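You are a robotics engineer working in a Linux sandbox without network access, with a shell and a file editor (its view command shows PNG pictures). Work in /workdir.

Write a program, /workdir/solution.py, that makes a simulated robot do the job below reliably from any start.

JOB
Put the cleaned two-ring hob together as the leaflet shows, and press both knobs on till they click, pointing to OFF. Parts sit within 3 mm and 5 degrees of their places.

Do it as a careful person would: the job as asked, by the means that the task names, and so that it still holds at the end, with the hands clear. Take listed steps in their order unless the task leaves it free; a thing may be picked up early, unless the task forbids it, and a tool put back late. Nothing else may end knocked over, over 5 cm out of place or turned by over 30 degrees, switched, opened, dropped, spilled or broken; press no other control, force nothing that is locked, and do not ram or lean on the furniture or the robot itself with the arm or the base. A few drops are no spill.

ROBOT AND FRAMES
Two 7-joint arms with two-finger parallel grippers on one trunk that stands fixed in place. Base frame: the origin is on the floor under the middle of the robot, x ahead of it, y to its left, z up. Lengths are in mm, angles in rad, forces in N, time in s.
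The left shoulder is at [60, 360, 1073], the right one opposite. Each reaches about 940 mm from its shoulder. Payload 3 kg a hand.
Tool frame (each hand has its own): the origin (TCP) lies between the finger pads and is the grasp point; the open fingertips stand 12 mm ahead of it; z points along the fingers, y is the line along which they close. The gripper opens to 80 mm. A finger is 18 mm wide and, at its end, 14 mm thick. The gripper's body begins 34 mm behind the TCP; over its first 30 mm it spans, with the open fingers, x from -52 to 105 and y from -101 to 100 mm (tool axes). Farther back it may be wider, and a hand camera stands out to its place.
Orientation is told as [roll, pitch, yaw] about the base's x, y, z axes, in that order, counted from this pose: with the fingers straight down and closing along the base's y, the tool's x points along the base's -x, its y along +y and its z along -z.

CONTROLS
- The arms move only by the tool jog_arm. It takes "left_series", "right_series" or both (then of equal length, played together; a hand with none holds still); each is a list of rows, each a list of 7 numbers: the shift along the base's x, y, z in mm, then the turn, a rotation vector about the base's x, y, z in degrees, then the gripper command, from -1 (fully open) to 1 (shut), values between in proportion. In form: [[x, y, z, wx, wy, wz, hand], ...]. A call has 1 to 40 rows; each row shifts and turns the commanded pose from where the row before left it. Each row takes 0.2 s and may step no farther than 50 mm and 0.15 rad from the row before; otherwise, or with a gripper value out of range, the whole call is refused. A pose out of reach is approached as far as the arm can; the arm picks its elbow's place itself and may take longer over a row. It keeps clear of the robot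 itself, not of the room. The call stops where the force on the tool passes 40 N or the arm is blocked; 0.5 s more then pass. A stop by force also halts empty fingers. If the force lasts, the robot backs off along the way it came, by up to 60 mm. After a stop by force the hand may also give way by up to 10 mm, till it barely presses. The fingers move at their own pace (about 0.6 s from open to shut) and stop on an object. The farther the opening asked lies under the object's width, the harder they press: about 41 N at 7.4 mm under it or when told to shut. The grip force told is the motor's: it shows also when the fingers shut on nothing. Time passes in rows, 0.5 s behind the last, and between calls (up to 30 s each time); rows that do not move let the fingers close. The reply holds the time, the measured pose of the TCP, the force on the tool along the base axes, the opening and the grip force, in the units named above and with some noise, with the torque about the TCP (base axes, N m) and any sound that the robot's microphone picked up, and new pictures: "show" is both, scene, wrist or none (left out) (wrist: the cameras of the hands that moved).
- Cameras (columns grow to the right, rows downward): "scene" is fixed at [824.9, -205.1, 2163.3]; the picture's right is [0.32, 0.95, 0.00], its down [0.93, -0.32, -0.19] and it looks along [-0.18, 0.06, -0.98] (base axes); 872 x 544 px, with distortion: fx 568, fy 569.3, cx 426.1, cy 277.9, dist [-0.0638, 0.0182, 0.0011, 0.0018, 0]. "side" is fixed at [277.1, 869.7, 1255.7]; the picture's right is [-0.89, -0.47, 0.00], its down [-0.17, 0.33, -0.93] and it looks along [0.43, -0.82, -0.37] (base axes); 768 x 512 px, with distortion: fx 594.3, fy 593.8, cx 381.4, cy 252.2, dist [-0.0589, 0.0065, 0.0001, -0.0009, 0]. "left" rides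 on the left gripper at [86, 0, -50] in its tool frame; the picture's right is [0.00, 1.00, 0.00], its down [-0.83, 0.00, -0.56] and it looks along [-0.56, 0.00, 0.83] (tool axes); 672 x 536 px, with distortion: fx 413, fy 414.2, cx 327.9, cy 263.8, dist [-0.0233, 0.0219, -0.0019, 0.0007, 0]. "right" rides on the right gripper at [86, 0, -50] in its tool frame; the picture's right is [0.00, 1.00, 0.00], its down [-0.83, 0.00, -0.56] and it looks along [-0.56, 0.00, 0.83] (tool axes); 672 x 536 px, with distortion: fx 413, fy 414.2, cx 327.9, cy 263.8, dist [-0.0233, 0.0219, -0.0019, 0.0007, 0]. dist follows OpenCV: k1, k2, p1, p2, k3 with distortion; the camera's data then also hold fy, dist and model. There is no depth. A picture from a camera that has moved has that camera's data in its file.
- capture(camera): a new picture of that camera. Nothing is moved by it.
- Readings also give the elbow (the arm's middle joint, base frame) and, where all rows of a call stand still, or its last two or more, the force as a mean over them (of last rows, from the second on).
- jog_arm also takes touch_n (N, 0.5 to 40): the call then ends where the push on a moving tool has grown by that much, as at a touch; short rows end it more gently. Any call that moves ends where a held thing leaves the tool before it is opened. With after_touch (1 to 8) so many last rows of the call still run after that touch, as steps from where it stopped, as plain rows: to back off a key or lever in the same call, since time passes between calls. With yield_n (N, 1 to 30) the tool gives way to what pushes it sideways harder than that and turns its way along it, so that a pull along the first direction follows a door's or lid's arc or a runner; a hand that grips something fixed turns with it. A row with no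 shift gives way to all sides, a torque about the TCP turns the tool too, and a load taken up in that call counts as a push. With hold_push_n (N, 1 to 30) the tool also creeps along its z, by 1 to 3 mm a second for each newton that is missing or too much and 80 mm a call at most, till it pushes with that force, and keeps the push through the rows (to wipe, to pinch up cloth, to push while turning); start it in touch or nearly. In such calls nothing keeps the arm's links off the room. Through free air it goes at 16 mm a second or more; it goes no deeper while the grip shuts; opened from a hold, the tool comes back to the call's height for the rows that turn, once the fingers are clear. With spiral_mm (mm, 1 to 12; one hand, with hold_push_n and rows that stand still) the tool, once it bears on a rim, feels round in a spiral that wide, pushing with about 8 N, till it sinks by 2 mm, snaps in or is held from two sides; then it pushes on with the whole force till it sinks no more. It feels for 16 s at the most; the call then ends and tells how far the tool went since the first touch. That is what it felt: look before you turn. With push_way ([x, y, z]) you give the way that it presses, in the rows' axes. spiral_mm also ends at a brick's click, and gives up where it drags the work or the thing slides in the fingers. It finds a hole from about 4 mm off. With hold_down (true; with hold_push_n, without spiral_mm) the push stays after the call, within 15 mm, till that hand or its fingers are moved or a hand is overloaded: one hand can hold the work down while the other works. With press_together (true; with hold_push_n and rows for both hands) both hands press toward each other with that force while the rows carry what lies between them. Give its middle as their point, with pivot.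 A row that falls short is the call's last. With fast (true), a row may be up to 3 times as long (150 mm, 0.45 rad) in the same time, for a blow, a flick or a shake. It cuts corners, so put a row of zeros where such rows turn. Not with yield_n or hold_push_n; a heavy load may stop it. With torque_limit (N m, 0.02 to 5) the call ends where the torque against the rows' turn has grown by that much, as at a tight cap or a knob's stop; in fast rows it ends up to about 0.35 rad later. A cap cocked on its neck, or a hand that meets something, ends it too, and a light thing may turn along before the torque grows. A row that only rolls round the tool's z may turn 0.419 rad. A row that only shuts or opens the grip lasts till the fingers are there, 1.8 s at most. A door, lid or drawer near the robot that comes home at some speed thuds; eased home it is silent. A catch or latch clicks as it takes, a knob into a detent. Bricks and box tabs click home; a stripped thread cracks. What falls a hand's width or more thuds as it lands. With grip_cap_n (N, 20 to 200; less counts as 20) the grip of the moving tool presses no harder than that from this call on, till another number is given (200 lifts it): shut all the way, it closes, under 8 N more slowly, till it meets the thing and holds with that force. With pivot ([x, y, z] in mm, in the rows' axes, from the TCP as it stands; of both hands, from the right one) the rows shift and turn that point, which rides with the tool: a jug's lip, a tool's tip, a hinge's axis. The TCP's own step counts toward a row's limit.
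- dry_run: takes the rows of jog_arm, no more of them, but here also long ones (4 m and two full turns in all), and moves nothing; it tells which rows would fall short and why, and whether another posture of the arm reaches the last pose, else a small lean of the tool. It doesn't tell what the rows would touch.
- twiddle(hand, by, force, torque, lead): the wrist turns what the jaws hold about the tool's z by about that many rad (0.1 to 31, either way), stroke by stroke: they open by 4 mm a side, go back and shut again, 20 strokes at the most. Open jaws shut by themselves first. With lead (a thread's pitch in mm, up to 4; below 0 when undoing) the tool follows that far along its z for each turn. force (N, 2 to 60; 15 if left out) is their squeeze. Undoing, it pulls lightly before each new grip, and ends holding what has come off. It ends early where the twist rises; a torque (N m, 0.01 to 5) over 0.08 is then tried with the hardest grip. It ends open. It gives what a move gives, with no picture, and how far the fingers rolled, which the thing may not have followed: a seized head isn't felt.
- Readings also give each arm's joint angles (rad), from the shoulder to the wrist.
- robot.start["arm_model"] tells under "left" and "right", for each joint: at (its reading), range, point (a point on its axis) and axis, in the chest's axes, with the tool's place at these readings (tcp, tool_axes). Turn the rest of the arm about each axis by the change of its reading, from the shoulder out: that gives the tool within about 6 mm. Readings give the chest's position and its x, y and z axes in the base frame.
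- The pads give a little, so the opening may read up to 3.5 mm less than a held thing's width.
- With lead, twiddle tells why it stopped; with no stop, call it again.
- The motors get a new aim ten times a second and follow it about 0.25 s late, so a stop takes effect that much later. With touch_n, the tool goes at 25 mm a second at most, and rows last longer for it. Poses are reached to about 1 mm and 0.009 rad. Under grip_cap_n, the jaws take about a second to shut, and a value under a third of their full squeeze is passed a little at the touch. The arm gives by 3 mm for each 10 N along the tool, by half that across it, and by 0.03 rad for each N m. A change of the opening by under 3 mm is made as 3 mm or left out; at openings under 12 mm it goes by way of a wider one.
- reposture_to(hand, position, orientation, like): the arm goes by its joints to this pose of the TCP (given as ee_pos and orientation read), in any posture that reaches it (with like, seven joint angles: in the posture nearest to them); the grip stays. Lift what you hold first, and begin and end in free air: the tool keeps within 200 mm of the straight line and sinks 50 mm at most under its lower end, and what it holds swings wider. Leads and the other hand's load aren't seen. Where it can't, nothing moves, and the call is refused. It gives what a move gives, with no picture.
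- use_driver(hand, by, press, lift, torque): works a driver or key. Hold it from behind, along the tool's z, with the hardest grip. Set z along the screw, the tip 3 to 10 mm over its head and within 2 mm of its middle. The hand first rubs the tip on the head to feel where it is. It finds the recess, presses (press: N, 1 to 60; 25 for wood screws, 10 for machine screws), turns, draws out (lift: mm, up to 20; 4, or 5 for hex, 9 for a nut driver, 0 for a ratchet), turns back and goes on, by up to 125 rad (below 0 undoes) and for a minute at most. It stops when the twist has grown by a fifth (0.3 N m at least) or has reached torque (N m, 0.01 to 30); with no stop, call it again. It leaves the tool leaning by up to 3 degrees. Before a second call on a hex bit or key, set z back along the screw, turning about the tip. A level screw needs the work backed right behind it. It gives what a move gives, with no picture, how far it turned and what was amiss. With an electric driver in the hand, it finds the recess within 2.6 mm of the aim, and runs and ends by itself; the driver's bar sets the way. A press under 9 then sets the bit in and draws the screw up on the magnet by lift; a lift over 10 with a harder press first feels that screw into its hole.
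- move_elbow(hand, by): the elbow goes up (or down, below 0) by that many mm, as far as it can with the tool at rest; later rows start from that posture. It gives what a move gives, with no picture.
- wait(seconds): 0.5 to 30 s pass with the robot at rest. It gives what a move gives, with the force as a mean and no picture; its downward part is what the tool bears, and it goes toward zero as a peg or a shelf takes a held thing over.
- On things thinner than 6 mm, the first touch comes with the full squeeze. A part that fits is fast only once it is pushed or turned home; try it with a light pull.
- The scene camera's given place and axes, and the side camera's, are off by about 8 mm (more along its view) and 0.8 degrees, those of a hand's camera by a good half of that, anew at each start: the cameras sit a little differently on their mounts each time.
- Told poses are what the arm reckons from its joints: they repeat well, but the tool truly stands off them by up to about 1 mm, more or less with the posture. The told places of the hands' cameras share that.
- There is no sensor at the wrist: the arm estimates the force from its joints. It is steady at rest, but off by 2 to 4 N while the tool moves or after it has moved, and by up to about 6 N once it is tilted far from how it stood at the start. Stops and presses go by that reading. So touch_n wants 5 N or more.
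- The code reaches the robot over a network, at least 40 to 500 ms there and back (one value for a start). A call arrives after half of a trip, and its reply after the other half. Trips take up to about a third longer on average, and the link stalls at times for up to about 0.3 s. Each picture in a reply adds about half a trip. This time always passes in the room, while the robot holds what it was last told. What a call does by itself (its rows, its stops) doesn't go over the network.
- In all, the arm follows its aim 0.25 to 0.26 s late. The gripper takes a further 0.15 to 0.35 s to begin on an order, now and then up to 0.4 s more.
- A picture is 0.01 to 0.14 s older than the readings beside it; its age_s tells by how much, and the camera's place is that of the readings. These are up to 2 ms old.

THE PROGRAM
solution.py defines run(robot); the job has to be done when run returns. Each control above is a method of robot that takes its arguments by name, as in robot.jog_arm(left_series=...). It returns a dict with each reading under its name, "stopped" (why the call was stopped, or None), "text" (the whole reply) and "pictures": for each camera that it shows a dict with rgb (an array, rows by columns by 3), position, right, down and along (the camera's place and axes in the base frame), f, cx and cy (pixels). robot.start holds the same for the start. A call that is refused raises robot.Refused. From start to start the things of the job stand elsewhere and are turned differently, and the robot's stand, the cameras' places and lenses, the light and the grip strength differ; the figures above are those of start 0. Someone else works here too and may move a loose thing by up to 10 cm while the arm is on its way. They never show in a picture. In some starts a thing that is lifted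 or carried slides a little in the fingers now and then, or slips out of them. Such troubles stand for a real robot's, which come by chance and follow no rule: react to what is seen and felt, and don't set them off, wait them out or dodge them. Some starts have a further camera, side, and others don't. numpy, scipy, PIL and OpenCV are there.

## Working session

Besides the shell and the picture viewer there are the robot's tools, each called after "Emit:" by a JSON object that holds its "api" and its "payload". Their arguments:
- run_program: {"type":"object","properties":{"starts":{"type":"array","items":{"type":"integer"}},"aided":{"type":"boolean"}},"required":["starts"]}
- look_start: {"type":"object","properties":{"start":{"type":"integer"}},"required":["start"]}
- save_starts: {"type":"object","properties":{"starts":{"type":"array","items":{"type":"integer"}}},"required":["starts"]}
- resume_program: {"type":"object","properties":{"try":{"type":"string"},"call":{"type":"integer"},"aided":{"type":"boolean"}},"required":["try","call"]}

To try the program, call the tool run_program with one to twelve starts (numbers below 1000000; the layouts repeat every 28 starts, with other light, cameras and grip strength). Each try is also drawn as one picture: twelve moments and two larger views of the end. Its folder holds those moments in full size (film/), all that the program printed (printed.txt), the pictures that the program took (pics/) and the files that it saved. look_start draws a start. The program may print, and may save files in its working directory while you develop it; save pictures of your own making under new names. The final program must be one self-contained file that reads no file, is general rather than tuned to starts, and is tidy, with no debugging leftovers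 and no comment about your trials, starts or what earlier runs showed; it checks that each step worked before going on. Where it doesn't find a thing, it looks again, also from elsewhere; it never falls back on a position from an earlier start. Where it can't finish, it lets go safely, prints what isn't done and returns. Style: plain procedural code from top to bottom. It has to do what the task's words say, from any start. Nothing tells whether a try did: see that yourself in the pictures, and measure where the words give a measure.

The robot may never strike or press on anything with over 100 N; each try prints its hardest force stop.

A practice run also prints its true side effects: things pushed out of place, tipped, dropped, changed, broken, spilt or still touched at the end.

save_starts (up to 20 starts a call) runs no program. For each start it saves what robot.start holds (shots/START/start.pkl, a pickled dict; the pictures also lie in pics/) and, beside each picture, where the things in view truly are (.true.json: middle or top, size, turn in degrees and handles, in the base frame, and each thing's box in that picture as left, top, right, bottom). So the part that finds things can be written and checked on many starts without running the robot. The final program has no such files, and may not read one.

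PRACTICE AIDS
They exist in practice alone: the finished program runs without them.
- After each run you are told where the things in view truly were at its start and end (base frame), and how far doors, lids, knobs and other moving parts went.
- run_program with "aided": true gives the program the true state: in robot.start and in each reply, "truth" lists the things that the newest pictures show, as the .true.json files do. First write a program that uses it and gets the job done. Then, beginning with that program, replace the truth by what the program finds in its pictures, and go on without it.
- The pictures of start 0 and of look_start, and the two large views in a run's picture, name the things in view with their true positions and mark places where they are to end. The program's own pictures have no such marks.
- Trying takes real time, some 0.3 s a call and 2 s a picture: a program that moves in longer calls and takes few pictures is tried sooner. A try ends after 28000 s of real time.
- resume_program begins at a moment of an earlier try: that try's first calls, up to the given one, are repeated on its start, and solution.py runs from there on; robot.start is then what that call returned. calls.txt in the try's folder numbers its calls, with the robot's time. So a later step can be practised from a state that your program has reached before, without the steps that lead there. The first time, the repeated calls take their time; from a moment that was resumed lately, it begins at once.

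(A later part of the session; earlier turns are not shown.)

Emit:
{"api": "run_program", "payload": {"starts": [3,5,7,8,10,13,14,17,19,21,22,25], "aided": true}}

```text
start 3: the program ran to its end; ended at 57 s after 33 calls; force stops 0; side effects: none; picture: runs/007_start3/film.png
truly, at the start (base frame, mm): large drip pan middle [851.0, 255.0, 832.0], turned -90.0 degrees; large burner head middle [573.0, -679.0, 836.0], turned -13.0 degrees; large flame ring middle [701.0, 437.0, 832.0], turned -30.0 degrees; large burner cap middle [793.0, 397.0, 830.0], turned 8.0 degrees; large pan support middle [654.0, 250.0, 861.0], turned -90.0 degrees; small drip pan middle [825.0, -525.0, 832.0], turned -89.0 degrees; small burner head middle [566.0, 426.0, 836.0], turned 161.0 degrees; small flame ring middle [684.0, -712.0, 832.0], turned 79.0 degrees; small burner cap middle [603.0, -826.0, 827.0], turned -38.0 degrees; small pan support middle [638.0, -523.0, 856.0], turned -89.0 degrees; wok ring middle [825.0, -760.0, 835.0], turned 94.0 degrees; two-ring hob knob middle [866.0, 442.0, 837.0], turned -12.0 degrees; two-ring hob knob middle [715.0, -791.0, 836.0], turned -33.0 degrees; two-ring hob middle [701.0, -140.0, 875.0], turned -90.0 degrees; leaflet middle [898.0, -130.0, 1090.0], turned -90.0 degrees; drying mat middle [750.0, 320.0, 821.0], turned -90.0 degrees
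truly, at the end (base frame, mm): large drip pan middle [851.0, 255.0, 832.0], turned -90.0 degrees; large burner head middle [573.0, -679.0, 836.0], turned -13.0 degrees; large flame ring middle [701.0, 437.0, 832.0], turned -30.0 degrees; large burner cap middle [793.0, 397.0, 830.0], turned 8.0 degrees; large pan support middle [654.0, 250.0, 861.0], turned -90.0 degrees; small drip pan middle [825.0, -525.0, 832.0], turned -89.0 degrees; small burner head middle [566.0, 426.0, 836.0], turned 161.0 degrees; small flame ring middle [684.0, -712.0, 832.0], turned 79.0 degrees; small burner cap middle [603.0, -826.0, 827.0], turned -38.0 degrees; small pan support middle [638.0, -523.0, 856.0], turned -89.0 degrees; wok ring middle [825.0, -760.0, 835.0], turned 94.0 degrees; two-ring hob knob middle [866.0, 442.0, 837.0], turned -12.0 degrees; two-ring hob knob middle [715.0, -791.0, 836.0], turned -33.0 degrees; drying mat middle [750.0, 320.0, 821.0], turned -90.0 degrees
truly, parts that move: top left dish cupboard drawer slides from 0 (shut) to 308 (open) mm: 0 at the start, 0 to 0 on the way, 0 at the end

start 5: the program ran to its end; ended at 63 s after 33 calls; force stops 0; side effects: none; picture: runs/007_start5/film.png
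truly, at the start (base frame, mm): large drip pan middle [842.0, 303.0, 832.0], turned -92.0 degrees; large burner head middle [549.0, -626.0, 837.0], turned 14.0 degrees; large flame ring middle [688.0, 460.0, 832.0], turned -92.0 degrees; large burner cap middle [783.0, 456.0, 830.0], turned -92.0 degrees; large pan support middle [645.0, 307.0, 861.0], turned -92.0 degrees; small drip pan middle [831.0, -455.0, 832.0], turned -90.0 degrees; small burner head middle [590.0, 488.0, 836.0], turned 57.0 degrees; small flame ring middle [650.0, -787.0, 829.0], turned -165.0 degrees; small burner cap middle [715.0, -710.0, 829.0], turned 17.0 degrees; small pan support middle [644.0, -450.0, 856.0], turned -90.0 degrees; wok ring middle [866.0, -721.0, 834.0], turned 26.0 degrees; two-ring hob knob middle [913.0, 523.0, 837.0], turned -158.0 degrees; two-ring hob knob middle [705.0, -605.0, 837.0], turned 139.0 degrees; leaflet middle [898.0, -80.0, 1090.0], turned -90.0 degrees; two-ring hob middle [701.0, -90.0, 875.0], turned -90.0 degrees; drying mat middle [744.0, 373.0, 821.0], turned -92.0 degrees
truly, at the end (base frame, mm): large drip pan middle [842.0, 303.0, 832.0], turned -92.0 degrees; large burner head middle [549.0, -626.0, 837.0], turned 14.0 degrees; large flame ring middle [688.0, 460.0, 832.0], turned -92.0 degrees; large burner cap middle [783.0, 456.0, 830.0], turned -92.0 degrees; large pan support middle [645.0, 307.0, 861.0], turned -92.0 degrees; small drip pan middle [831.0, -455.0, 832.0], turned -90.0 degrees; small burner head middle [590.0, 488.0, 836.0], turned 57.0 degrees; small flame ring middle [650.0, -787.0, 829.0], turned -165.0 degrees; small burner cap middle [715.0, -710.0, 829.0], turned 17.0 degrees; small pan support middle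 [644.0, -450.0, 856.0], turned -90.0 degrees; wok ring middle [866.0, -721.0, 834.0], turned 26.0 degrees; two-ring hob knob middle [913.0, 523.0, 837.0], turned -158.0 degrees; two-ring hob knob middle [705.0, -605.0, 837.0], turned 139.0 degrees; drying mat middle [744.0, 373.0, 821.0], turned -92.0 degrees; drying mat middle [750.0, -535.0, 821.0], turned -90.0 degrees
truly, parts that move: top left dish cupboard drawer slides from 0 (shut) to 308 (open) mm: 0 at the start, 0 to 0 on the way, 0 at the end

start 7: the program ran to its end; ended at 69 s after 33 calls; force stops 0; side effects: none; picture: runs/007_start7/film.png
truly, at the start (base frame, mm): large drip pan middle [845.0, 300.0, 832.0], turned -91.0 degrees; large burner head middle [584.0, -629.0, 836.0], turned 21.0 degrees; large flame ring middle [692.0, 440.0, 832.0], turned -162.0 degrees; large burner cap middle [796.0, 472.0, 830.0], turned -34.0 degrees; large pan support middle [647.0, 299.0, 861.0], turned -91.0 degrees; small drip pan middle [846.0, -507.0, 832.0], turned -93.0 degrees; small burner head middle [601.0, 514.0, 836.0], turned 75.0 degrees; small flame ring middle [730.0, -778.0, 829.0], turned 135.0 degrees; small burner cap middle [569.0, -737.0, 829.0], turned 77.0 degrees; small pan support middle [639.0, -478.0, 856.0], turned -88.0 degrees; wok ring middle [870.0, -710.0, 835.0], turned -96.0 degrees; two-ring hob knob middle [892.0, 453.0, 837.0], turned -146.0 degrees; two-ring hob knob middle [698.0, -613.0, 837.0], turned 38.0 degrees; two-ring hob middle [701.0, -90.0, 875.0], turned -90.0 degrees; drying mat middle [745.0, 367.0, 821.0], turned -91.0 degrees; leaflet middle [898.0, -80.0, 1090.0], turned -90.0 degrees
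truly, at the end (base frame, mm): large drip pan middle [845.0, 300.0, 832.0], turned -91.0 degrees; large burner head middle [584.0, -629.0, 836.0], turned 21.0 degrees; large flame ring middle [692.0, 440.0, 832.0], turned -162.0 degrees; large burner cap middle [796.0, 472.0, 830.0], turned -34.0 degrees; large pan support middle [647.0, 299.0, 861.0], turned -91.0 degrees; small drip pan middle [846.0, -507.0, 832.0], turned -93.0 degrees; small burner head middle [601.0, 514.0, 836.0], turned 75.0 degrees; small flame ring middle [730.0, -778.0, 829.0], turned 135.0 degrees; small burner cap middle [569.0, -737.0, 829.0], turned 77.0 degrees; small pan support middle [639.0, -478.0, 856.0], turned -88.0 degrees; wok ring middle [870.0, -710.0, 835.0], turned -96.0 degrees; two-ring hob knob middle [892.0, 453.0, 837.0], turned -146.0 degrees; two-ring hob knob middle [698.0, -613.0, 837.0], turned 38.0 degrees; drying mat middle [745.0, 367.0, 821.0], turned -91.0 degrees; drying mat middle [747.0, -559.0, 821.0], turned -88.0 degrees
truly, parts that move: top right dish cupboard drawer slides from 0 (shut) to 308 (open) mm: 0 at the start, 0 to 0 on the way, 0 at the end; top left dish cupboard drawer slides from 0 (shut) to 308 (open) mm: 0 at the start, 0 to 0 on the way, 0 at the end

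start 8: the program ran to its end; ended at 53 s after 33 calls; force stops 0; side effects: none; picture: runs/007_start8/film.png
truly, at the start (base frame, mm): large drip pan middle [852.0, 302.0, 832.0], turned -91.0 degrees; large burner head middle [574.0, -613.0, 836.0], turned 95.0 degrees; large flame ring middle [694.0, 454.0, 832.0], turned -91.0 degrees; large burner cap middle [843.0, 501.0, 830.0], turned 76.0 degrees; large pan support middle [655.0, 299.0, 861.0], turned -91.0 degrees; small drip pan middle [814.0, -446.0, 832.0], turned 90.0 degrees; small burner head middle [600.0, 447.0, 836.0], turned -51.0 degrees; small flame ring middle [894.0, -599.0, 832.0], turned 170.0 degrees; small burner cap middle [598.0, -698.0, 830.0], turned 2.0 degrees; small pan support middle [644.0, -450.0, 856.0], turned -90.0 degrees; wok ring middle [851.0, -725.0, 834.0], turned 85.0 degrees; two-ring hob knob middle [929.0, 521.0, 837.0], turned 17.0 degrees; two-ring hob knob middle [711.0, -746.0, 834.0], turned 47.0 degrees; two-ring hob middle [701.0, -90.0, 875.0], turned -90.0 degrees; leaflet middle [898.0, -80.0, 1090.0], turned -90.0 degrees; drying mat middle [752.0, 368.0, 821.0], turned -91.0 degrees
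truly, at the end (base frame, mm): large drip pan middle [852.0, 302.0, 832.0], turned -91.0 degrees; large burner head middle [574.0, -613.0, 836.0], turned 95.0 degrees; large flame ring middle [694.0, 454.0, 832.0], turned -91.0 degrees; large burner cap middle [843.0, 501.0, 830.0], turned 76.0 degrees; large pan support middle [655.0, 299.0, 861.0], turned -91.0 degrees; small drip pan middle [814.0, -446.0, 832.0], turned 90.0 degrees; small burner head middle [600.0, 447.0, 836.0], turned -51.0 degrees; small flame ring middle [894.0, -599.0, 832.0], turned 170.0 degrees; small burner cap middle [598.0, -698.0, 830.0], turned 2.0 degrees; small pan support middle [644.0, -450.0, 856.0], turned -90.0 degrees; wok ring middle [851.0, -725.0, 834.0], turned 85.0 degrees; two-ring hob knob middle [929.0, 521.0, 837.0], turned 17.0 degrees; two-ring hob knob middle [711.0, -746.0, 834.0], turned 47.0 degrees; drying mat middle [752.0, 368.0, 821.0], turned -91.0 degrees; drying mat middle [750.0, -535.0, 821.0], turned -90.0 degrees
truly, parts that move: top left dish cupboard drawer slides from 0 (shut) to 308 (open) mm: 0 at the start, 0 to 0 on the way, 0 at the end

start 10: the program ran to its end; ended at 65 s after 33 calls; force stops 0; side effects: none; picture: runs/007_start10/film.png
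truly, at the start (base frame, mm): large drip pan middle [851.0, 205.0, 832.0], turned -90.0 degrees; large burner head middle [599.0, -705.0, 836.0], turned -51.0 degrees; large flame ring middle [685.0, 408.0, 832.0], turned -85.0 degrees; large burner cap middle [775.0, 408.0, 830.0], turned 13.0 degrees; large pan support middle [654.0, 200.0, 861.0], turned -90.0 degrees; small drip pan middle [834.0, -564.0, 832.0], turned -91.0 degrees; small burner head middle [601.0, 389.0, 836.0], turned 92.0 degrees; small flame ring middle [742.0, -683.0, 832.0], turned 2.0 degrees; small burner cap middle [743.0, -849.0, 827.0], turned -61.0 degrees; small pan support middle [647.0, -557.0, 856.0], turned -91.0 degrees; wok ring middle [863.0, -725.0, 835.0], turned -1.0 degrees; two-ring hob knob middle [923.0, 428.0, 837.0], turned 170.0 degrees; two-ring hob knob middle [613.0, -858.0, 834.0], turned -159.0 degrees; drying mat middle [750.0, 270.0, 821.0], turned -90.0 degrees; leaflet middle [898.0, -180.0, 1090.0], turned -90.0 degrees; two-ring hob middle [701.0, -190.0, 875.0], turned -90.0 degrees
truly, at the end (base frame, mm): large drip pan middle [851.0, 205.0, 832.0], turned -90.0 degrees; large burner head middle [599.0, -705.0, 836.0], turned -51.0 degrees; large flame ring middle [685.0, 408.0, 832.0], turned -85.0 degrees; large burner cap middle [775.0, 408.0, 830.0], turned 13.0 degrees; large pan support middle [654.0, 200.0, 861.0], turned -90.0 degrees; small drip pan middle [834.0, -564.0, 832.0], turned -91.0 degrees; small burner head middle [601.0, 389.0, 836.0], turned 92.0 degrees; small flame ring middle [742.0, -683.0, 832.0], turned 2.0 degrees; small burner cap middle [743.0, -849.0, 827.0], turned -61.0 degrees; small pan support middle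 [647.0, -557.0, 856.0], turned -91.0 degrees; wok ring middle [863.0, -725.0, 835.0], turned -1.0 degrees; two-ring hob knob middle [923.0, 428.0, 837.0], turned 170.0 degrees; two-ring hob knob middle [613.0, -858.0, 834.0], turned -159.0 degrees; two-ring hob middle [701.0, -190.0, 875.0], turned -90.0 degrees
truly, parts that move: top left dish cupboard drawer slides from 0 (shut) to 308 (open) mm: 0 at the start, 0 to 0 on the way, 0 at the end

start 13: the program ran to its end; ended at 57 s after 33 calls; force stops 0; side effects: none; picture: runs/007_start13/film.png
truly, at the start (base frame, mm): large drip pan middle [851.0, 305.0, 832.0], turned -90.0 degrees; large burner head middle [613.0, -787.0, 833.0], turned 7.0 degrees; large flame ring middle [691.0, 455.0, 832.0], turned -90.0 degrees; large burner cap middle [786.0, 455.0, 830.0], turned -90.0 degrees; large pan support middle [654.0, 300.0, 861.0], turned -90.0 degrees; small drip pan middle [831.0, -455.0, 832.0], turned -90.0 degrees; small burner head middle [562.0, 493.0, 836.0], turned -180.0 degrees; small flame ring middle [705.0, -615.0, 832.0], turned 81.0 degrees; small burner cap middle [723.0, -695.0, 830.0], turned -49.0 degrees; small pan support middle [644.0, -450.0, 856.0], turned -90.0 degrees; wok ring middle [849.0, -704.0, 835.0], turned 11.0 degrees; two-ring hob knob middle [618.0, 479.0, 837.0], turned -179.0 degrees; two-ring hob knob middle [572.0, -706.0, 837.0], turned -160.0 degrees; leaflet middle [898.0, -80.0, 1090.0], turned -90.0 degrees; two-ring hob middle [701.0, -90.0, 875.0], turned -90.0 degrees; drying mat middle [750.0, 370.0, 821.0], turned -90.0 degrees
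truly, at the end (base frame, mm): large drip pan middle [851.0, 305.0, 832.0], turned -90.0 degrees; large burner head middle [613.0, -787.0, 833.0], turned 7.0 degrees; large flame ring middle [691.0, 455.0, 832.0], turned -90.0 degrees; large burner cap middle [786.0, 455.0, 830.0], turned -90.0 degrees; large pan support middle [654.0, 300.0, 861.0], turned -90.0 degrees; small drip pan middle [831.0, -455.0, 832.0], turned -90.0 degrees; small burner head middle [562.0, 493.0, 836.0], turned -180.0 degrees; small flame ring middle [705.0, -615.0, 832.0], turned 81.0 degrees; small burner cap middle [723.0, -695.0, 830.0], turned -49.0 degrees; small pan support middle [644.0, -450.0, 856.0], turned -90.0 degrees; wok ring middle [849.0, -704.0, 835.0], turned 11.0 degrees; two-ring hob knob middle [618.0, 479.0, 837.0], turned -179.0 degrees; two-ring hob knob middle [572.0, -706.0, 837.0], turned -160.0 degrees; drying mat middle [750.0, 370.0, 821.0], turned -90.0 degrees; drying mat middle [750.0, -535.0, 821.0], turned -90.0 degrees
truly, parts that move: top left dish cupboard drawer slides from 0 (shut) to 308 (open) mm: 0 at the start, 0 to 0 on the way, 0 at the end

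start 14: the program ran to its end; ended at 62 s after 33 calls; force stops 0; side effects: none; picture: runs/007_start14/film.png
truly, at the start (base frame, mm): large drip pan middle [851.0, 305.0, 832.0], turned -90.0 degrees; large burner head middle [757.0, -764.0, 833.0], turned 172.0 degrees; large flame ring middle [691.0, 455.0, 832.0], turned -90.0 degrees; large burner cap middle [797.0, 443.0, 830.0], turned 171.0 degrees; large pan support middle [654.0, 300.0, 861.0], turned -90.0 degrees; small drip pan middle [831.0, -455.0, 832.0], turned -90.0 degrees; small burner head middle [597.0, 447.0, 836.0], turned -50.0 degrees; small flame ring middle [649.0, -691.0, 832.0], turned 179.0 degrees; small burner cap middle [563.0, -614.0, 830.0], turned -126.0 degrees; small pan support middle [644.0, -450.0, 856.0], turned -90.0 degrees; wok ring middle [848.0, -629.0, 835.0], turned -89.0 degrees; two-ring hob knob middle [841.0, 529.0, 837.0], turned 58.0 degrees; two-ring hob knob middle [563.0, -702.0, 837.0], turned 121.0 degrees; two-ring hob middle [701.0, -90.0, 875.0], turned -90.0 degrees; leaflet middle [898.0, -80.0, 1090.0], turned -90.0 degrees; drying mat middle [750.0, 370.0, 821.0], turned -90.0 degrees
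truly, at the end (base frame, mm): large drip pan middle [851.0, 305.0, 832.0], turned -90.0 degrees; large burner head middle [757.0, -764.0, 833.0], turned 172.0 degrees; large flame ring middle [691.0, 455.0, 832.0], turned -90.0 degrees; large burner cap middle [797.0, 443.0, 830.0], turned 171.0 degrees; large pan support middle [654.0, 300.0, 861.0], turned -90.0 degrees; small drip pan middle [831.0, -455.0, 832.0], turned -90.0 degrees; small burner head middle [597.0, 447.0, 836.0], turned -50.0 degrees; small flame ring middle [649.0, -691.0, 832.0], turned 179.0 degrees; small burner cap middle [563.0, -614.0, 830.0], turned -126.0 degrees; small pan support middle [644.0, -450.0, 856.0], turned -90.0 degrees; wok ring middle [848.0, -629.0, 835.0], turned -89.0 degrees; two-ring hob knob middle [841.0, 529.0, 837.0], turned 58.0 degrees; two-ring hob knob middle [563.0, -702.0, 837.0], turned 121.0 degrees; drying mat middle [750.0, 370.0, 821.0], turned -90.0 degrees; drying mat middle [750.0, -535.0, 821.0], turned -90.0 degrees
truly, parts that move: top left dish cupboard drawer slides from 0 (shut) to 308 (open) mm: 0 at the start, 0 to 0 on the way, 0 at the end

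start 17: the program ran to its end; ended at 63 s after 33 calls; force stops 0; side effects: none; picture: runs/007_start17/film.png
truly, at the start (base frame, mm): large drip pan middle [841.0, 304.0, 832.0], turned -89.0 degrees; large burner head middle [706.0, -754.0, 833.0], turned 88.0 degrees; large flame ring middle [660.0, 490.0, 832.0], turned -40.0 degrees; large burner cap middle [781.0, 503.0, 830.0], turned -79.0 degrees; large pan support middle [644.0, 295.0, 861.0], turned -89.0 degrees; small drip pan middle [853.0, -467.0, 832.0], turned 174.0 degrees; small burner head middle [555.0, 473.0, 836.0], turned 133.0 degrees; small flame ring middle [684.0, -614.0, 832.0], turned -1.0 degrees; small burner cap middle [595.0, -746.0, 827.0], turned -38.0 degrees; small pan support middle [644.0, -450.0, 856.0], turned -90.0 degrees; wok ring middle [833.0, -713.0, 835.0], turned 175.0 degrees; two-ring hob knob middle [864.0, 481.0, 837.0], turned 168.0 degrees; two-ring hob knob middle [558.0, -648.0, 837.0], turned 122.0 degrees; drying mat middle [739.0, 367.0, 821.0], turned -89.0 degrees; leaflet middle [898.0, -80.0, 1090.0], turned -90.0 degrees; two-ring hob middle [701.0, -90.0, 875.0], turned -90.0 degrees
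truly, at the end (base frame, mm): large drip pan middle [841.0, 304.0, 832.0], turned -89.0 degrees; large burner head middle [706.0, -754.0, 833.0], turned 88.0 degrees; large flame ring middle [660.0, 490.0, 832.0], turned -40.0 degrees; large burner cap middle [781.0, 503.0, 830.0], turned -79.0 degrees; large pan support middle [644.0, 295.0, 861.0], turned -89.0 degrees; small drip pan middle [853.0, -467.0, 832.0], turned 174.0 degrees; small burner head middle [555.0, 473.0, 836.0], turned 133.0 degrees; small flame ring middle [684.0, -614.0, 832.0], turned -1.0 degrees; small burner cap middle [595.0, -746.0, 827.0], turned -38.0 degrees; small pan support middle [644.0, -450.0, 856.0], turned -90.0 degrees; wok ring middle [833.0, -713.0, 835.0], turned 175.0 degrees; two-ring hob knob middle [864.0, 481.0, 837.0], turned 168.0 degrees; two-ring hob knob middle [558.0, -648.0, 837.0], turned 122.0 degrees; drying mat middle [739.0, 367.0, 821.0], turned -89.0 degrees; drying mat middle [750.0, -535.0, 821.0], turned -90.0 degrees
truly, parts that move: top left dish cupboard drawer slides from 0 (shut) to 308 (open) mm: 0 at the start, 0 to 0 on the way, 0 at the end

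start 19: the program ran to its end; ended at 54 s after 33 calls; force stops 0; side effects: none; picture: runs/007_start19/film.png
truly, at the start (base frame, mm): large drip pan middle [851.0, 205.0, 832.0], turned -90.0 degrees; large burner head middle [597.0, -698.0, 836.0], turned -50.0 degrees; large flame ring middle [691.0, 355.0, 832.0], turned -90.0 degrees; large burner cap middle [783.0, 387.0, 830.0], turned 176.0 degrees; large pan support middle [654.0, 200.0, 861.0], turned -90.0 degrees; small drip pan middle [831.0, -555.0, 832.0], turned -90.0 degrees; small burner head middle [610.0, 371.0, 836.0], turned 7.0 degrees; small flame ring middle [581.0, -791.0, 832.0], turned -20.0 degrees; small burner cap middle [695.0, -683.0, 830.0], turned -92.0 degrees; small pan support middle [660.0, -558.0, 856.0], turned 96.0 degrees; wok ring middle [863.0, -757.0, 835.0], turned 19.0 degrees; two-ring hob knob middle [861.0, 375.0, 837.0], turned 78.0 degrees; two-ring hob knob middle [652.0, -798.0, 837.0], turned 136.0 degrees; two-ring hob middle [701.0, -190.0, 875.0], turned -90.0 degrees; leaflet middle [898.0, -180.0, 1090.0], turned -90.0 degrees; drying mat middle [750.0, 270.0, 821.0], turned -90.0 degrees
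truly, at the end (base frame, mm): large drip pan middle [851.0, 205.0, 832.0], turned -90.0 degrees; large burner head middle [597.0, -698.0, 836.0], turned -50.0 degrees; large flame ring middle [691.0, 355.0, 832.0], turned -90.0 degrees; large burner cap middle [783.0, 387.0, 830.0], turned 176.0 degrees; large pan support middle [654.0, 200.0, 861.0], turned -90.0 degrees; small drip pan middle [831.0, -555.0, 832.0], turned -90.0 degrees; small burner head middle [610.0, 371.0, 836.0], turned 7.0 degrees; small flame ring middle [581.0, -791.0, 832.0], turned -20.0 degrees; small burner cap middle [695.0, -683.0, 830.0], turned -92.0 degrees; small pan support middle [660.0, -558.0, 856.0], turned 96.0 degrees; wok ring middle [863.0, -757.0, 835.0], turned 19.0 degrees; two-ring hob knob middle [861.0, 375.0, 837.0], turned 78.0 degrees; two-ring hob knob middle [652.0, -798.0, 837.0], turned 136.0 degrees; two-ring hob middle [701.0, -190.0, 875.0], turned -90.0 degrees
truly, parts that move: top left dish cupboard drawer slides from 0 (shut) to 308 (open) mm: 0 at the start, 0 to 0 on the way, 0 at the end

start 21: the program ran to its end; ended at 57 s after 33 calls; force stops 0; side effects: none; picture: runs/007_start21/film.png
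truly, at the start (base frame, mm): large drip pan middle [851.0, 255.0, 832.0], turned -90.0 degrees; large burner head middle [590.0, -748.0, 836.0], turned -105.0 degrees; large flame ring middle [691.0, 405.0, 832.0], turned -90.0 degrees; large burner cap middle [783.0, 387.0, 830.0], turned 178.0 degrees; large pan support middle [614.0, 234.0, 861.0], turned 91.0 degrees; small drip pan middle [831.0, -505.0, 832.0], turned -90.0 degrees; small burner head middle [611.0, 447.0, 836.0], turned -115.0 degrees; small flame ring middle [746.0, -627.0, 832.0], turned -145.0 degrees; small burner cap middle [736.0, -807.0, 827.0], turned -137.0 degrees; small pan support middle [644.0, -500.0, 856.0], turned -90.0 degrees; wok ring middle [860.0, -761.0, 835.0], turned -81.0 degrees; two-ring hob knob middle [900.0, 429.0, 837.0], turned -43.0 degrees; two-ring hob knob middle [747.0, -709.0, 837.0], turned 56.0 degrees; leaflet middle [898.0, -130.0, 1090.0], turned -90.0 degrees; two-ring hob middle [701.0, -140.0, 875.0], turned -90.0 degrees; drying mat middle [750.0, 320.0, 821.0], turned -90.0 degrees
truly, at the end (base frame, mm): large drip pan middle [851.0, 255.0, 832.0], turned -90.0 degrees; large burner head middle [590.0, -748.0, 836.0], turned -105.0 degrees; large flame ring middle [691.0, 405.0, 832.0], turned -90.0 degrees; large burner cap middle [783.0, 387.0, 830.0], turned 178.0 degrees; large pan support middle [614.0, 234.0, 861.0], turned 91.0 degrees; small drip pan middle [831.0, -505.0, 832.0], turned -90.0 degrees; small burner head middle [611.0, 447.0, 836.0], turned -115.0 degrees; small flame ring middle [746.0, -627.0, 832.0], turned -145.0 degrees; small burner cap middle [736.0, -807.0, 827.0], turned -137.0 degrees; small pan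 support middle [644.0, -500.0, 856.0], turned -90.0 degrees; wok ring middle [860.0, -761.0, 835.0], turned -81.0 degrees; two-ring hob knob middle [900.0, 429.0, 837.0], turned -43.0 degrees; two-ring hob knob middle [747.0, -709.0, 837.0], turned 56.0 degrees; drying mat middle [750.0, 320.0, 821.0], turned -90.0 degrees
truly, parts that move: top left dish cupboard drawer slides from 0 (shut) to 308 (open) mm: 0 at the start, 0 to 0 on the way, 0 at the end

start 22: the program ran to its end; ended at 56 s after 33 calls; force stops 0; side effects: none; picture: runs/007_start22/film.png
truly, at the start (base frame, mm): large drip pan middle [851.0, 305.0, 832.0], turned -90.0 degrees; large burner head middle [867.0, -751.0, 833.0], turned -16.0 degrees; large flame ring middle [691.0, 455.0, 832.0], turned -90.0 degrees; large burner cap middle [914.0, 485.0, 830.0], turned 101.0 degrees; large pan support middle [654.0, 300.0, 861.0], turned -90.0 degrees; small drip pan middle [831.0, -455.0, 832.0], turned -90.0 degrees; small burner head middle [578.0, 476.0, 836.0], turned -77.0 degrees; small flame ring middle [555.0, -588.0, 832.0], turned -2.0 degrees; small burner cap middle [728.0, -584.0, 830.0], turned 49.0 degrees; small pan support middle [644.0, -450.0, 856.0], turned -90.0 degrees; wok ring middle [861.0, -615.0, 835.0], turned 0.0 degrees; two-ring hob knob middle [794.0, 524.0, 837.0], turned -158.0 degrees; two-ring hob knob middle [704.0, -793.0, 834.0], turned 143.0 degrees; two-ring hob middle [701.0, -90.0, 875.0], turned -90.0 degrees; leaflet middle [898.0, -80.0, 1090.0], turned -90.0 degrees; drying mat middle [750.0, 370.0, 821.0], turned -90.0 degrees
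truly, at the end (base frame, mm): large drip pan middle [851.0, 305.0, 832.0], turned -90.0 degrees; large burner head middle [867.0, -751.0, 833.0], turned -16.0 degrees; large flame ring middle [691.0, 455.0, 832.0], turned -90.0 degrees; large burner cap middle [914.0, 485.0, 830.0], turned 101.0 degrees; large pan support middle [654.0, 300.0, 861.0], turned -90.0 degrees; small drip pan middle [831.0, -455.0, 832.0], turned -90.0 degrees; small burner head middle [578.0, 476.0, 836.0], turned -77.0 degrees; small flame ring middle [555.0, -588.0, 832.0], turned -2.0 degrees; small burner cap middle [728.0, -584.0, 830.0], turned 49.0 degrees; small pan support middle [644.0, -450.0, 856.0], turned -90.0 degrees; wok ring middle [861.0, -615.0, 835.0], turned 0.0 degrees; two-ring hob knob middle [794.0, 524.0, 837.0], turned -158.0 degrees; two-ring hob knob middle [704.0, -793.0, 834.0], turned 143.0 degrees; drying mat middle [750.0, 370.0, 821.0], turned -90.0 degrees; drying mat middle [750.0, -535.0, 821.0], turned -90.0 degrees
truly, parts that move: top left dish cupboard drawer slides from 0 (shut) to 308 (open) mm: 0 at the start, 0 to 0 on the way, 0 at the end

start 25: the program ran to its end; ended at 58 s after 33 calls; force stops 0; side effects: none; picture: runs/007_start25/film.png
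truly, at the start (base frame, mm): large drip pan middle [851.0, 305.0, 832.0], turned -90.0 degrees; large burner head middle [705.0, -770.0, 833.0], turned -82.0 degrees; large flame ring middle [731.0, 484.0, 832.0], turned -172.0 degrees; large burner cap middle [826.0, 515.0, 830.0], turned -29.0 degrees; large pan support middle [654.0, 300.0, 861.0], turned -90.0 degrees; small drip pan middle [831.0, -455.0, 832.0], turned -90.0 degrees; small burner head middle [578.0, 471.0, 836.0], turned -38.0 degrees; small flame ring middle [684.0, -619.0, 832.0], turned 179.0 degrees; small burner cap middle [604.0, -578.0, 830.0], turned 18.0 degrees; small pan support middle [644.0, -450.0, 856.0], turned -90.0 degrees; wok ring middle [861.0, -615.0, 835.0], turned 0.0 degrees; two-ring hob knob middle [921.0, 503.0, 837.0], turned 48.0 degrees; two-ring hob knob middle [827.0, -739.0, 834.0], turned -155.0 degrees; leaflet middle [898.0, -80.0, 1090.0], turned -90.0 degrees; two-ring hob middle [701.0, -90.0, 875.0], turned -90.0 degrees; drying mat middle [750.0, 370.0, 821.0], turned -90.0 degrees
truly, at the end (base frame, mm): large drip pan middle [851.0, 305.0, 832.0], turned -90.0 degrees; large burner head middle [705.0, -770.0, 833.0], turned -82.0 degrees; large flame ring middle [731.0, 484.0, 832.0], turned -172.0 degrees; large burner cap middle [826.0, 515.0, 830.0], turned -29.0 degrees; large pan support middle [654.0, 300.0, 861.0], turned -90.0 degrees; small drip pan middle [831.0, -455.0, 832.0], turned -90.0 degrees; small burner head middle [578.0, 471.0, 836.0], turned -38.0 degrees; small flame ring middle [684.0, -619.0, 832.0], turned 179.0 degrees; small burner cap middle [604.0, -578.0, 830.0], turned 18.0 degrees; small pan support middle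 [644.0, -450.0, 856.0], turned -90.0 degrees; wok ring middle [861.0, -615.0, 835.0], turned 0.0 degrees; two-ring hob knob middle [921.0, 503.0, 837.0], turned 48.0 degrees; two-ring hob knob middle [827.0, -739.0, 834.0], turned -155.0 degrees; drying mat middle [750.0, 370.0, 821.0], turned -90.0 degrees; drying mat middle [750.0, -535.0, 821.0], turned -90.0 degrees
truly, parts that move: top left dish cupboard drawer slides from 0 (shut) to 308 (open) mm: 0 at the start, 0 to 0 on the way, 0 at the end
```

```bash
cd /workdir; ls; ls dev runs; cat dev/base.py; cat dev/g0.py; cat dev/mk.sh
```

```text
dev
pics
runs
shots
solution.py
start0
dev:
base.py
e1.py
e2.py
e3.py
e4.py
e5.py
fit_hob.py
g0.py
g1.py
mk.sh
mont.py
mv.py
truth.py

runs:
003_start0
004_start0
005_start0
005_start1
005_start10
005_start2
006_start2
007_start10
007_start13
007_start14
007_start17
007_start19
007_start21
007_start22
007_start25
007_start3
007_start5
007_start7
007_start8
import numpy as np, cv2, pickle, time
from scipy.spatial.transform import Rotation as Rot
R0=np.diag([-1.,1,-1])
S={}
def init(robot):
    S['r']=robot; S['last']=robot.start; S['grip']={'left':-1.,'right':-1.}; S['n']=0
    for h in ('left','right'):
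        S['grip'][h]=1-2*min(80,robot.start[h+'_finger_gap'])/80 if robot.start[h+'_grasp_force']<5 else 1.
def pose(h):
    d=S['last']; return np.array(d[h+'_ee_pos'],float), Rot.from_euler('xyz',d[h+'_orientation']).as_matrix()@R0
def ori(roll=0,pitch=0,yaw=0): return Rot.from_euler('xyz',[roll,pitch,yaw],degrees=True).as_matrix()@R0
def jog(h,rows,**k):
    d=S['r'].jog_arm(**{h+'_series':[[float(v) for v in r] for r in rows]},**k); S['last']=d; S['grip'][h]=rows[-1][6]
    if d['stopped']: print('STOP',d['stopped'])
    return d
def move(h,p=None,R=None,g=None,step=45,still=1,**k):
    p0,Ra=pose(h)
    p=p0 if p is None else np.array(p,float); R=Ra if R is None else R
    g=S['grip'][h] if g is None else g
    w=Rot.from_matrix(R@Ra.T).as_rotvec()
    n=int(max(1,np.ceil(np.linalg.norm(p-p0)/step),np.ceil(np.linalg.norm(w)/0.14)))
    rows=[[*(p-p0)/n,*np.degrees(w)/n,g]]*n+[[0]*6+[g]]*still
    while rows:
        d=jog(h,rows[:40],**k); rows=rows[40:]
        if d['stopped']: break
    return d
def gap(mm): return 1-2*mm/80
def snap(h,name):
    d=S['r'].capture(camera=h); p=d['pictures'][h]
    p=dict(p); p['tcp']=pose(h) if h in('left','right') else None; p['truth']=d.get('truth'); p['gap']=S['last'].get(h+'_finger_gap')
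    pickle.dump(p,open(name+'.pkl','wb')); cv2.imwrite(name+'.png',p['rgb'][:,:,::-1])
    return p
CAM=np.array([86.,0,-50]); ALONG=np.array([-0.562,0,0.827])
def look(h,target,dist,R,**k):
    c=np.array(target,float)-R@ALONG*dist
    return move(h,c-R@CAM,R,**k)
def rd(h):
    d=S['last']; print(h,'t',d['time'],d[h+'_ee_pos'],d[h+'_orientation'],'F',d[h+'_wrist_force'],'T',d[h+'_ft_torque'],'gap',d[h+'_finger_gap'],d[h+'_grasp_force'],'q',d[h+'_joint angles'])
def log(*a):
    with open('log.txt','a') as f: print(*a,file=f)
def rd(h,tag=''):
    d=S['last']; log(tag,h,'t',d['time'],d[h+'_ee_pos'],np.round(np.degrees(d[h+'_orientation']),1),'F',d[h+'_wrist_force'],'T',d[h+'_ft_torque'],'gap',d[h+'_finger_gap'],d[h+'_grasp_force'],'|',d['stopped'] or '',[l for l in d['text'].split('\n') if 'sound' in l or 'hear' in l])
def tr(h,name,tag):
    p=snap(h,tag)
    for t in p['truth']:
        if t['name']==name: log('   truth',tag,t['centre'],'yaw',t['yaw'],'tilt',t['tilt'],t['foot_top_z'])
import numpy as np, cv2, pickle
from scipy.spatial.transform import Rotation as Rot
from scipy.optimize import least_squares
from scipy.ndimage import map_coordinates
def load(f):
    p=pickle.load(open(f,'rb'))
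    R=np.array([p['right'],p['down'],p['along']]).T
    u,s,vt=np.linalg.svd(R); p['R']=u@vt; p['pos']=np.array(p['position'],float)
    p['name']=f.split('/')[-1][:-4]
    g=np.sqrt(p['rgb'].astype(np.float32)/255)
    p['g']=cv2.GaussianBlur(g,(0,0),0.8)
    return p
def cam(p,he=None):
    if he is None: return p['pos'],p['R']
    return p['pos']+p['R']@he[:3], p['R']@Rot.from_rotvec(he[3:]/1000).as_matrix()
def proj(p,P,he=None):
    pos,R=cam(p,he)
    q=(np.asarray(P,float)-pos)@R
    x=q[...,0]/q[...,2]; y=q[...,1]/q[...,2]; k1,k2,p1,p2,k3=p['dist']
    r2=x*x+y*y; f=1+k1*r2+k2*r2*r2
    xd=x*f+2*p1*x*y+p2*(r2+2*x*x); yd=y*f+p1*(r2+2*y*y)+2*p2*x*y
    return np.stack([p['f']*xd+p['cx'],p['fy']*yd+p['cy']],-1)
def ray(p,uv,he=None):
    pos,R=cam(p,he)
    K=np.array([[p['f'],0,p['cx']],[0,p['fy'],p['cy']],[0,0,1]])
    n=cv2.undistortPoints(np.array(uv,float).reshape(-1,1,2),K,np.array(p['dist'])).reshape(-1,2)
    return pos,np.c_[n,np.ones(len(n))]@R.T
def onz(p,uv,z,he=None):
    o,d=ray(p,uv,he); return o+d*((z-o[2])/d[:,2])[:,None]
def tri(obs,he=None):
    A=np.zeros((3,3)); b=np.zeros(3)
    for p,uv in obs:
        o,d=ray(p,uv,he); d=d[0]/np.linalg.norm(d[0]); M=np.eye(3)-np.outer(d,d); A+=M; b+=M@o
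    X=np.linalg.solve(A,b)
    return X.round(1),[(proj(p,X,he)-uv).round(1) for p,uv in obs]
def rect(p,c,z,half,res,he=None):
    a=np.arange(-half,half,res); X,Y=np.meshgrid(a,a,indexing='ij')
    uv=proj(p,np.stack([c[0]+X,c[1]+Y,np.full_like(X,z)],-1),he).astype(np.float32)
    return cv2.remap(p['rgb'],uv[...,0],uv[...,1],cv2.INTER_CUBIC)
#!/bin/bash
cat /workdir/dev/base.py "$@" > /workdir/solution.py
```

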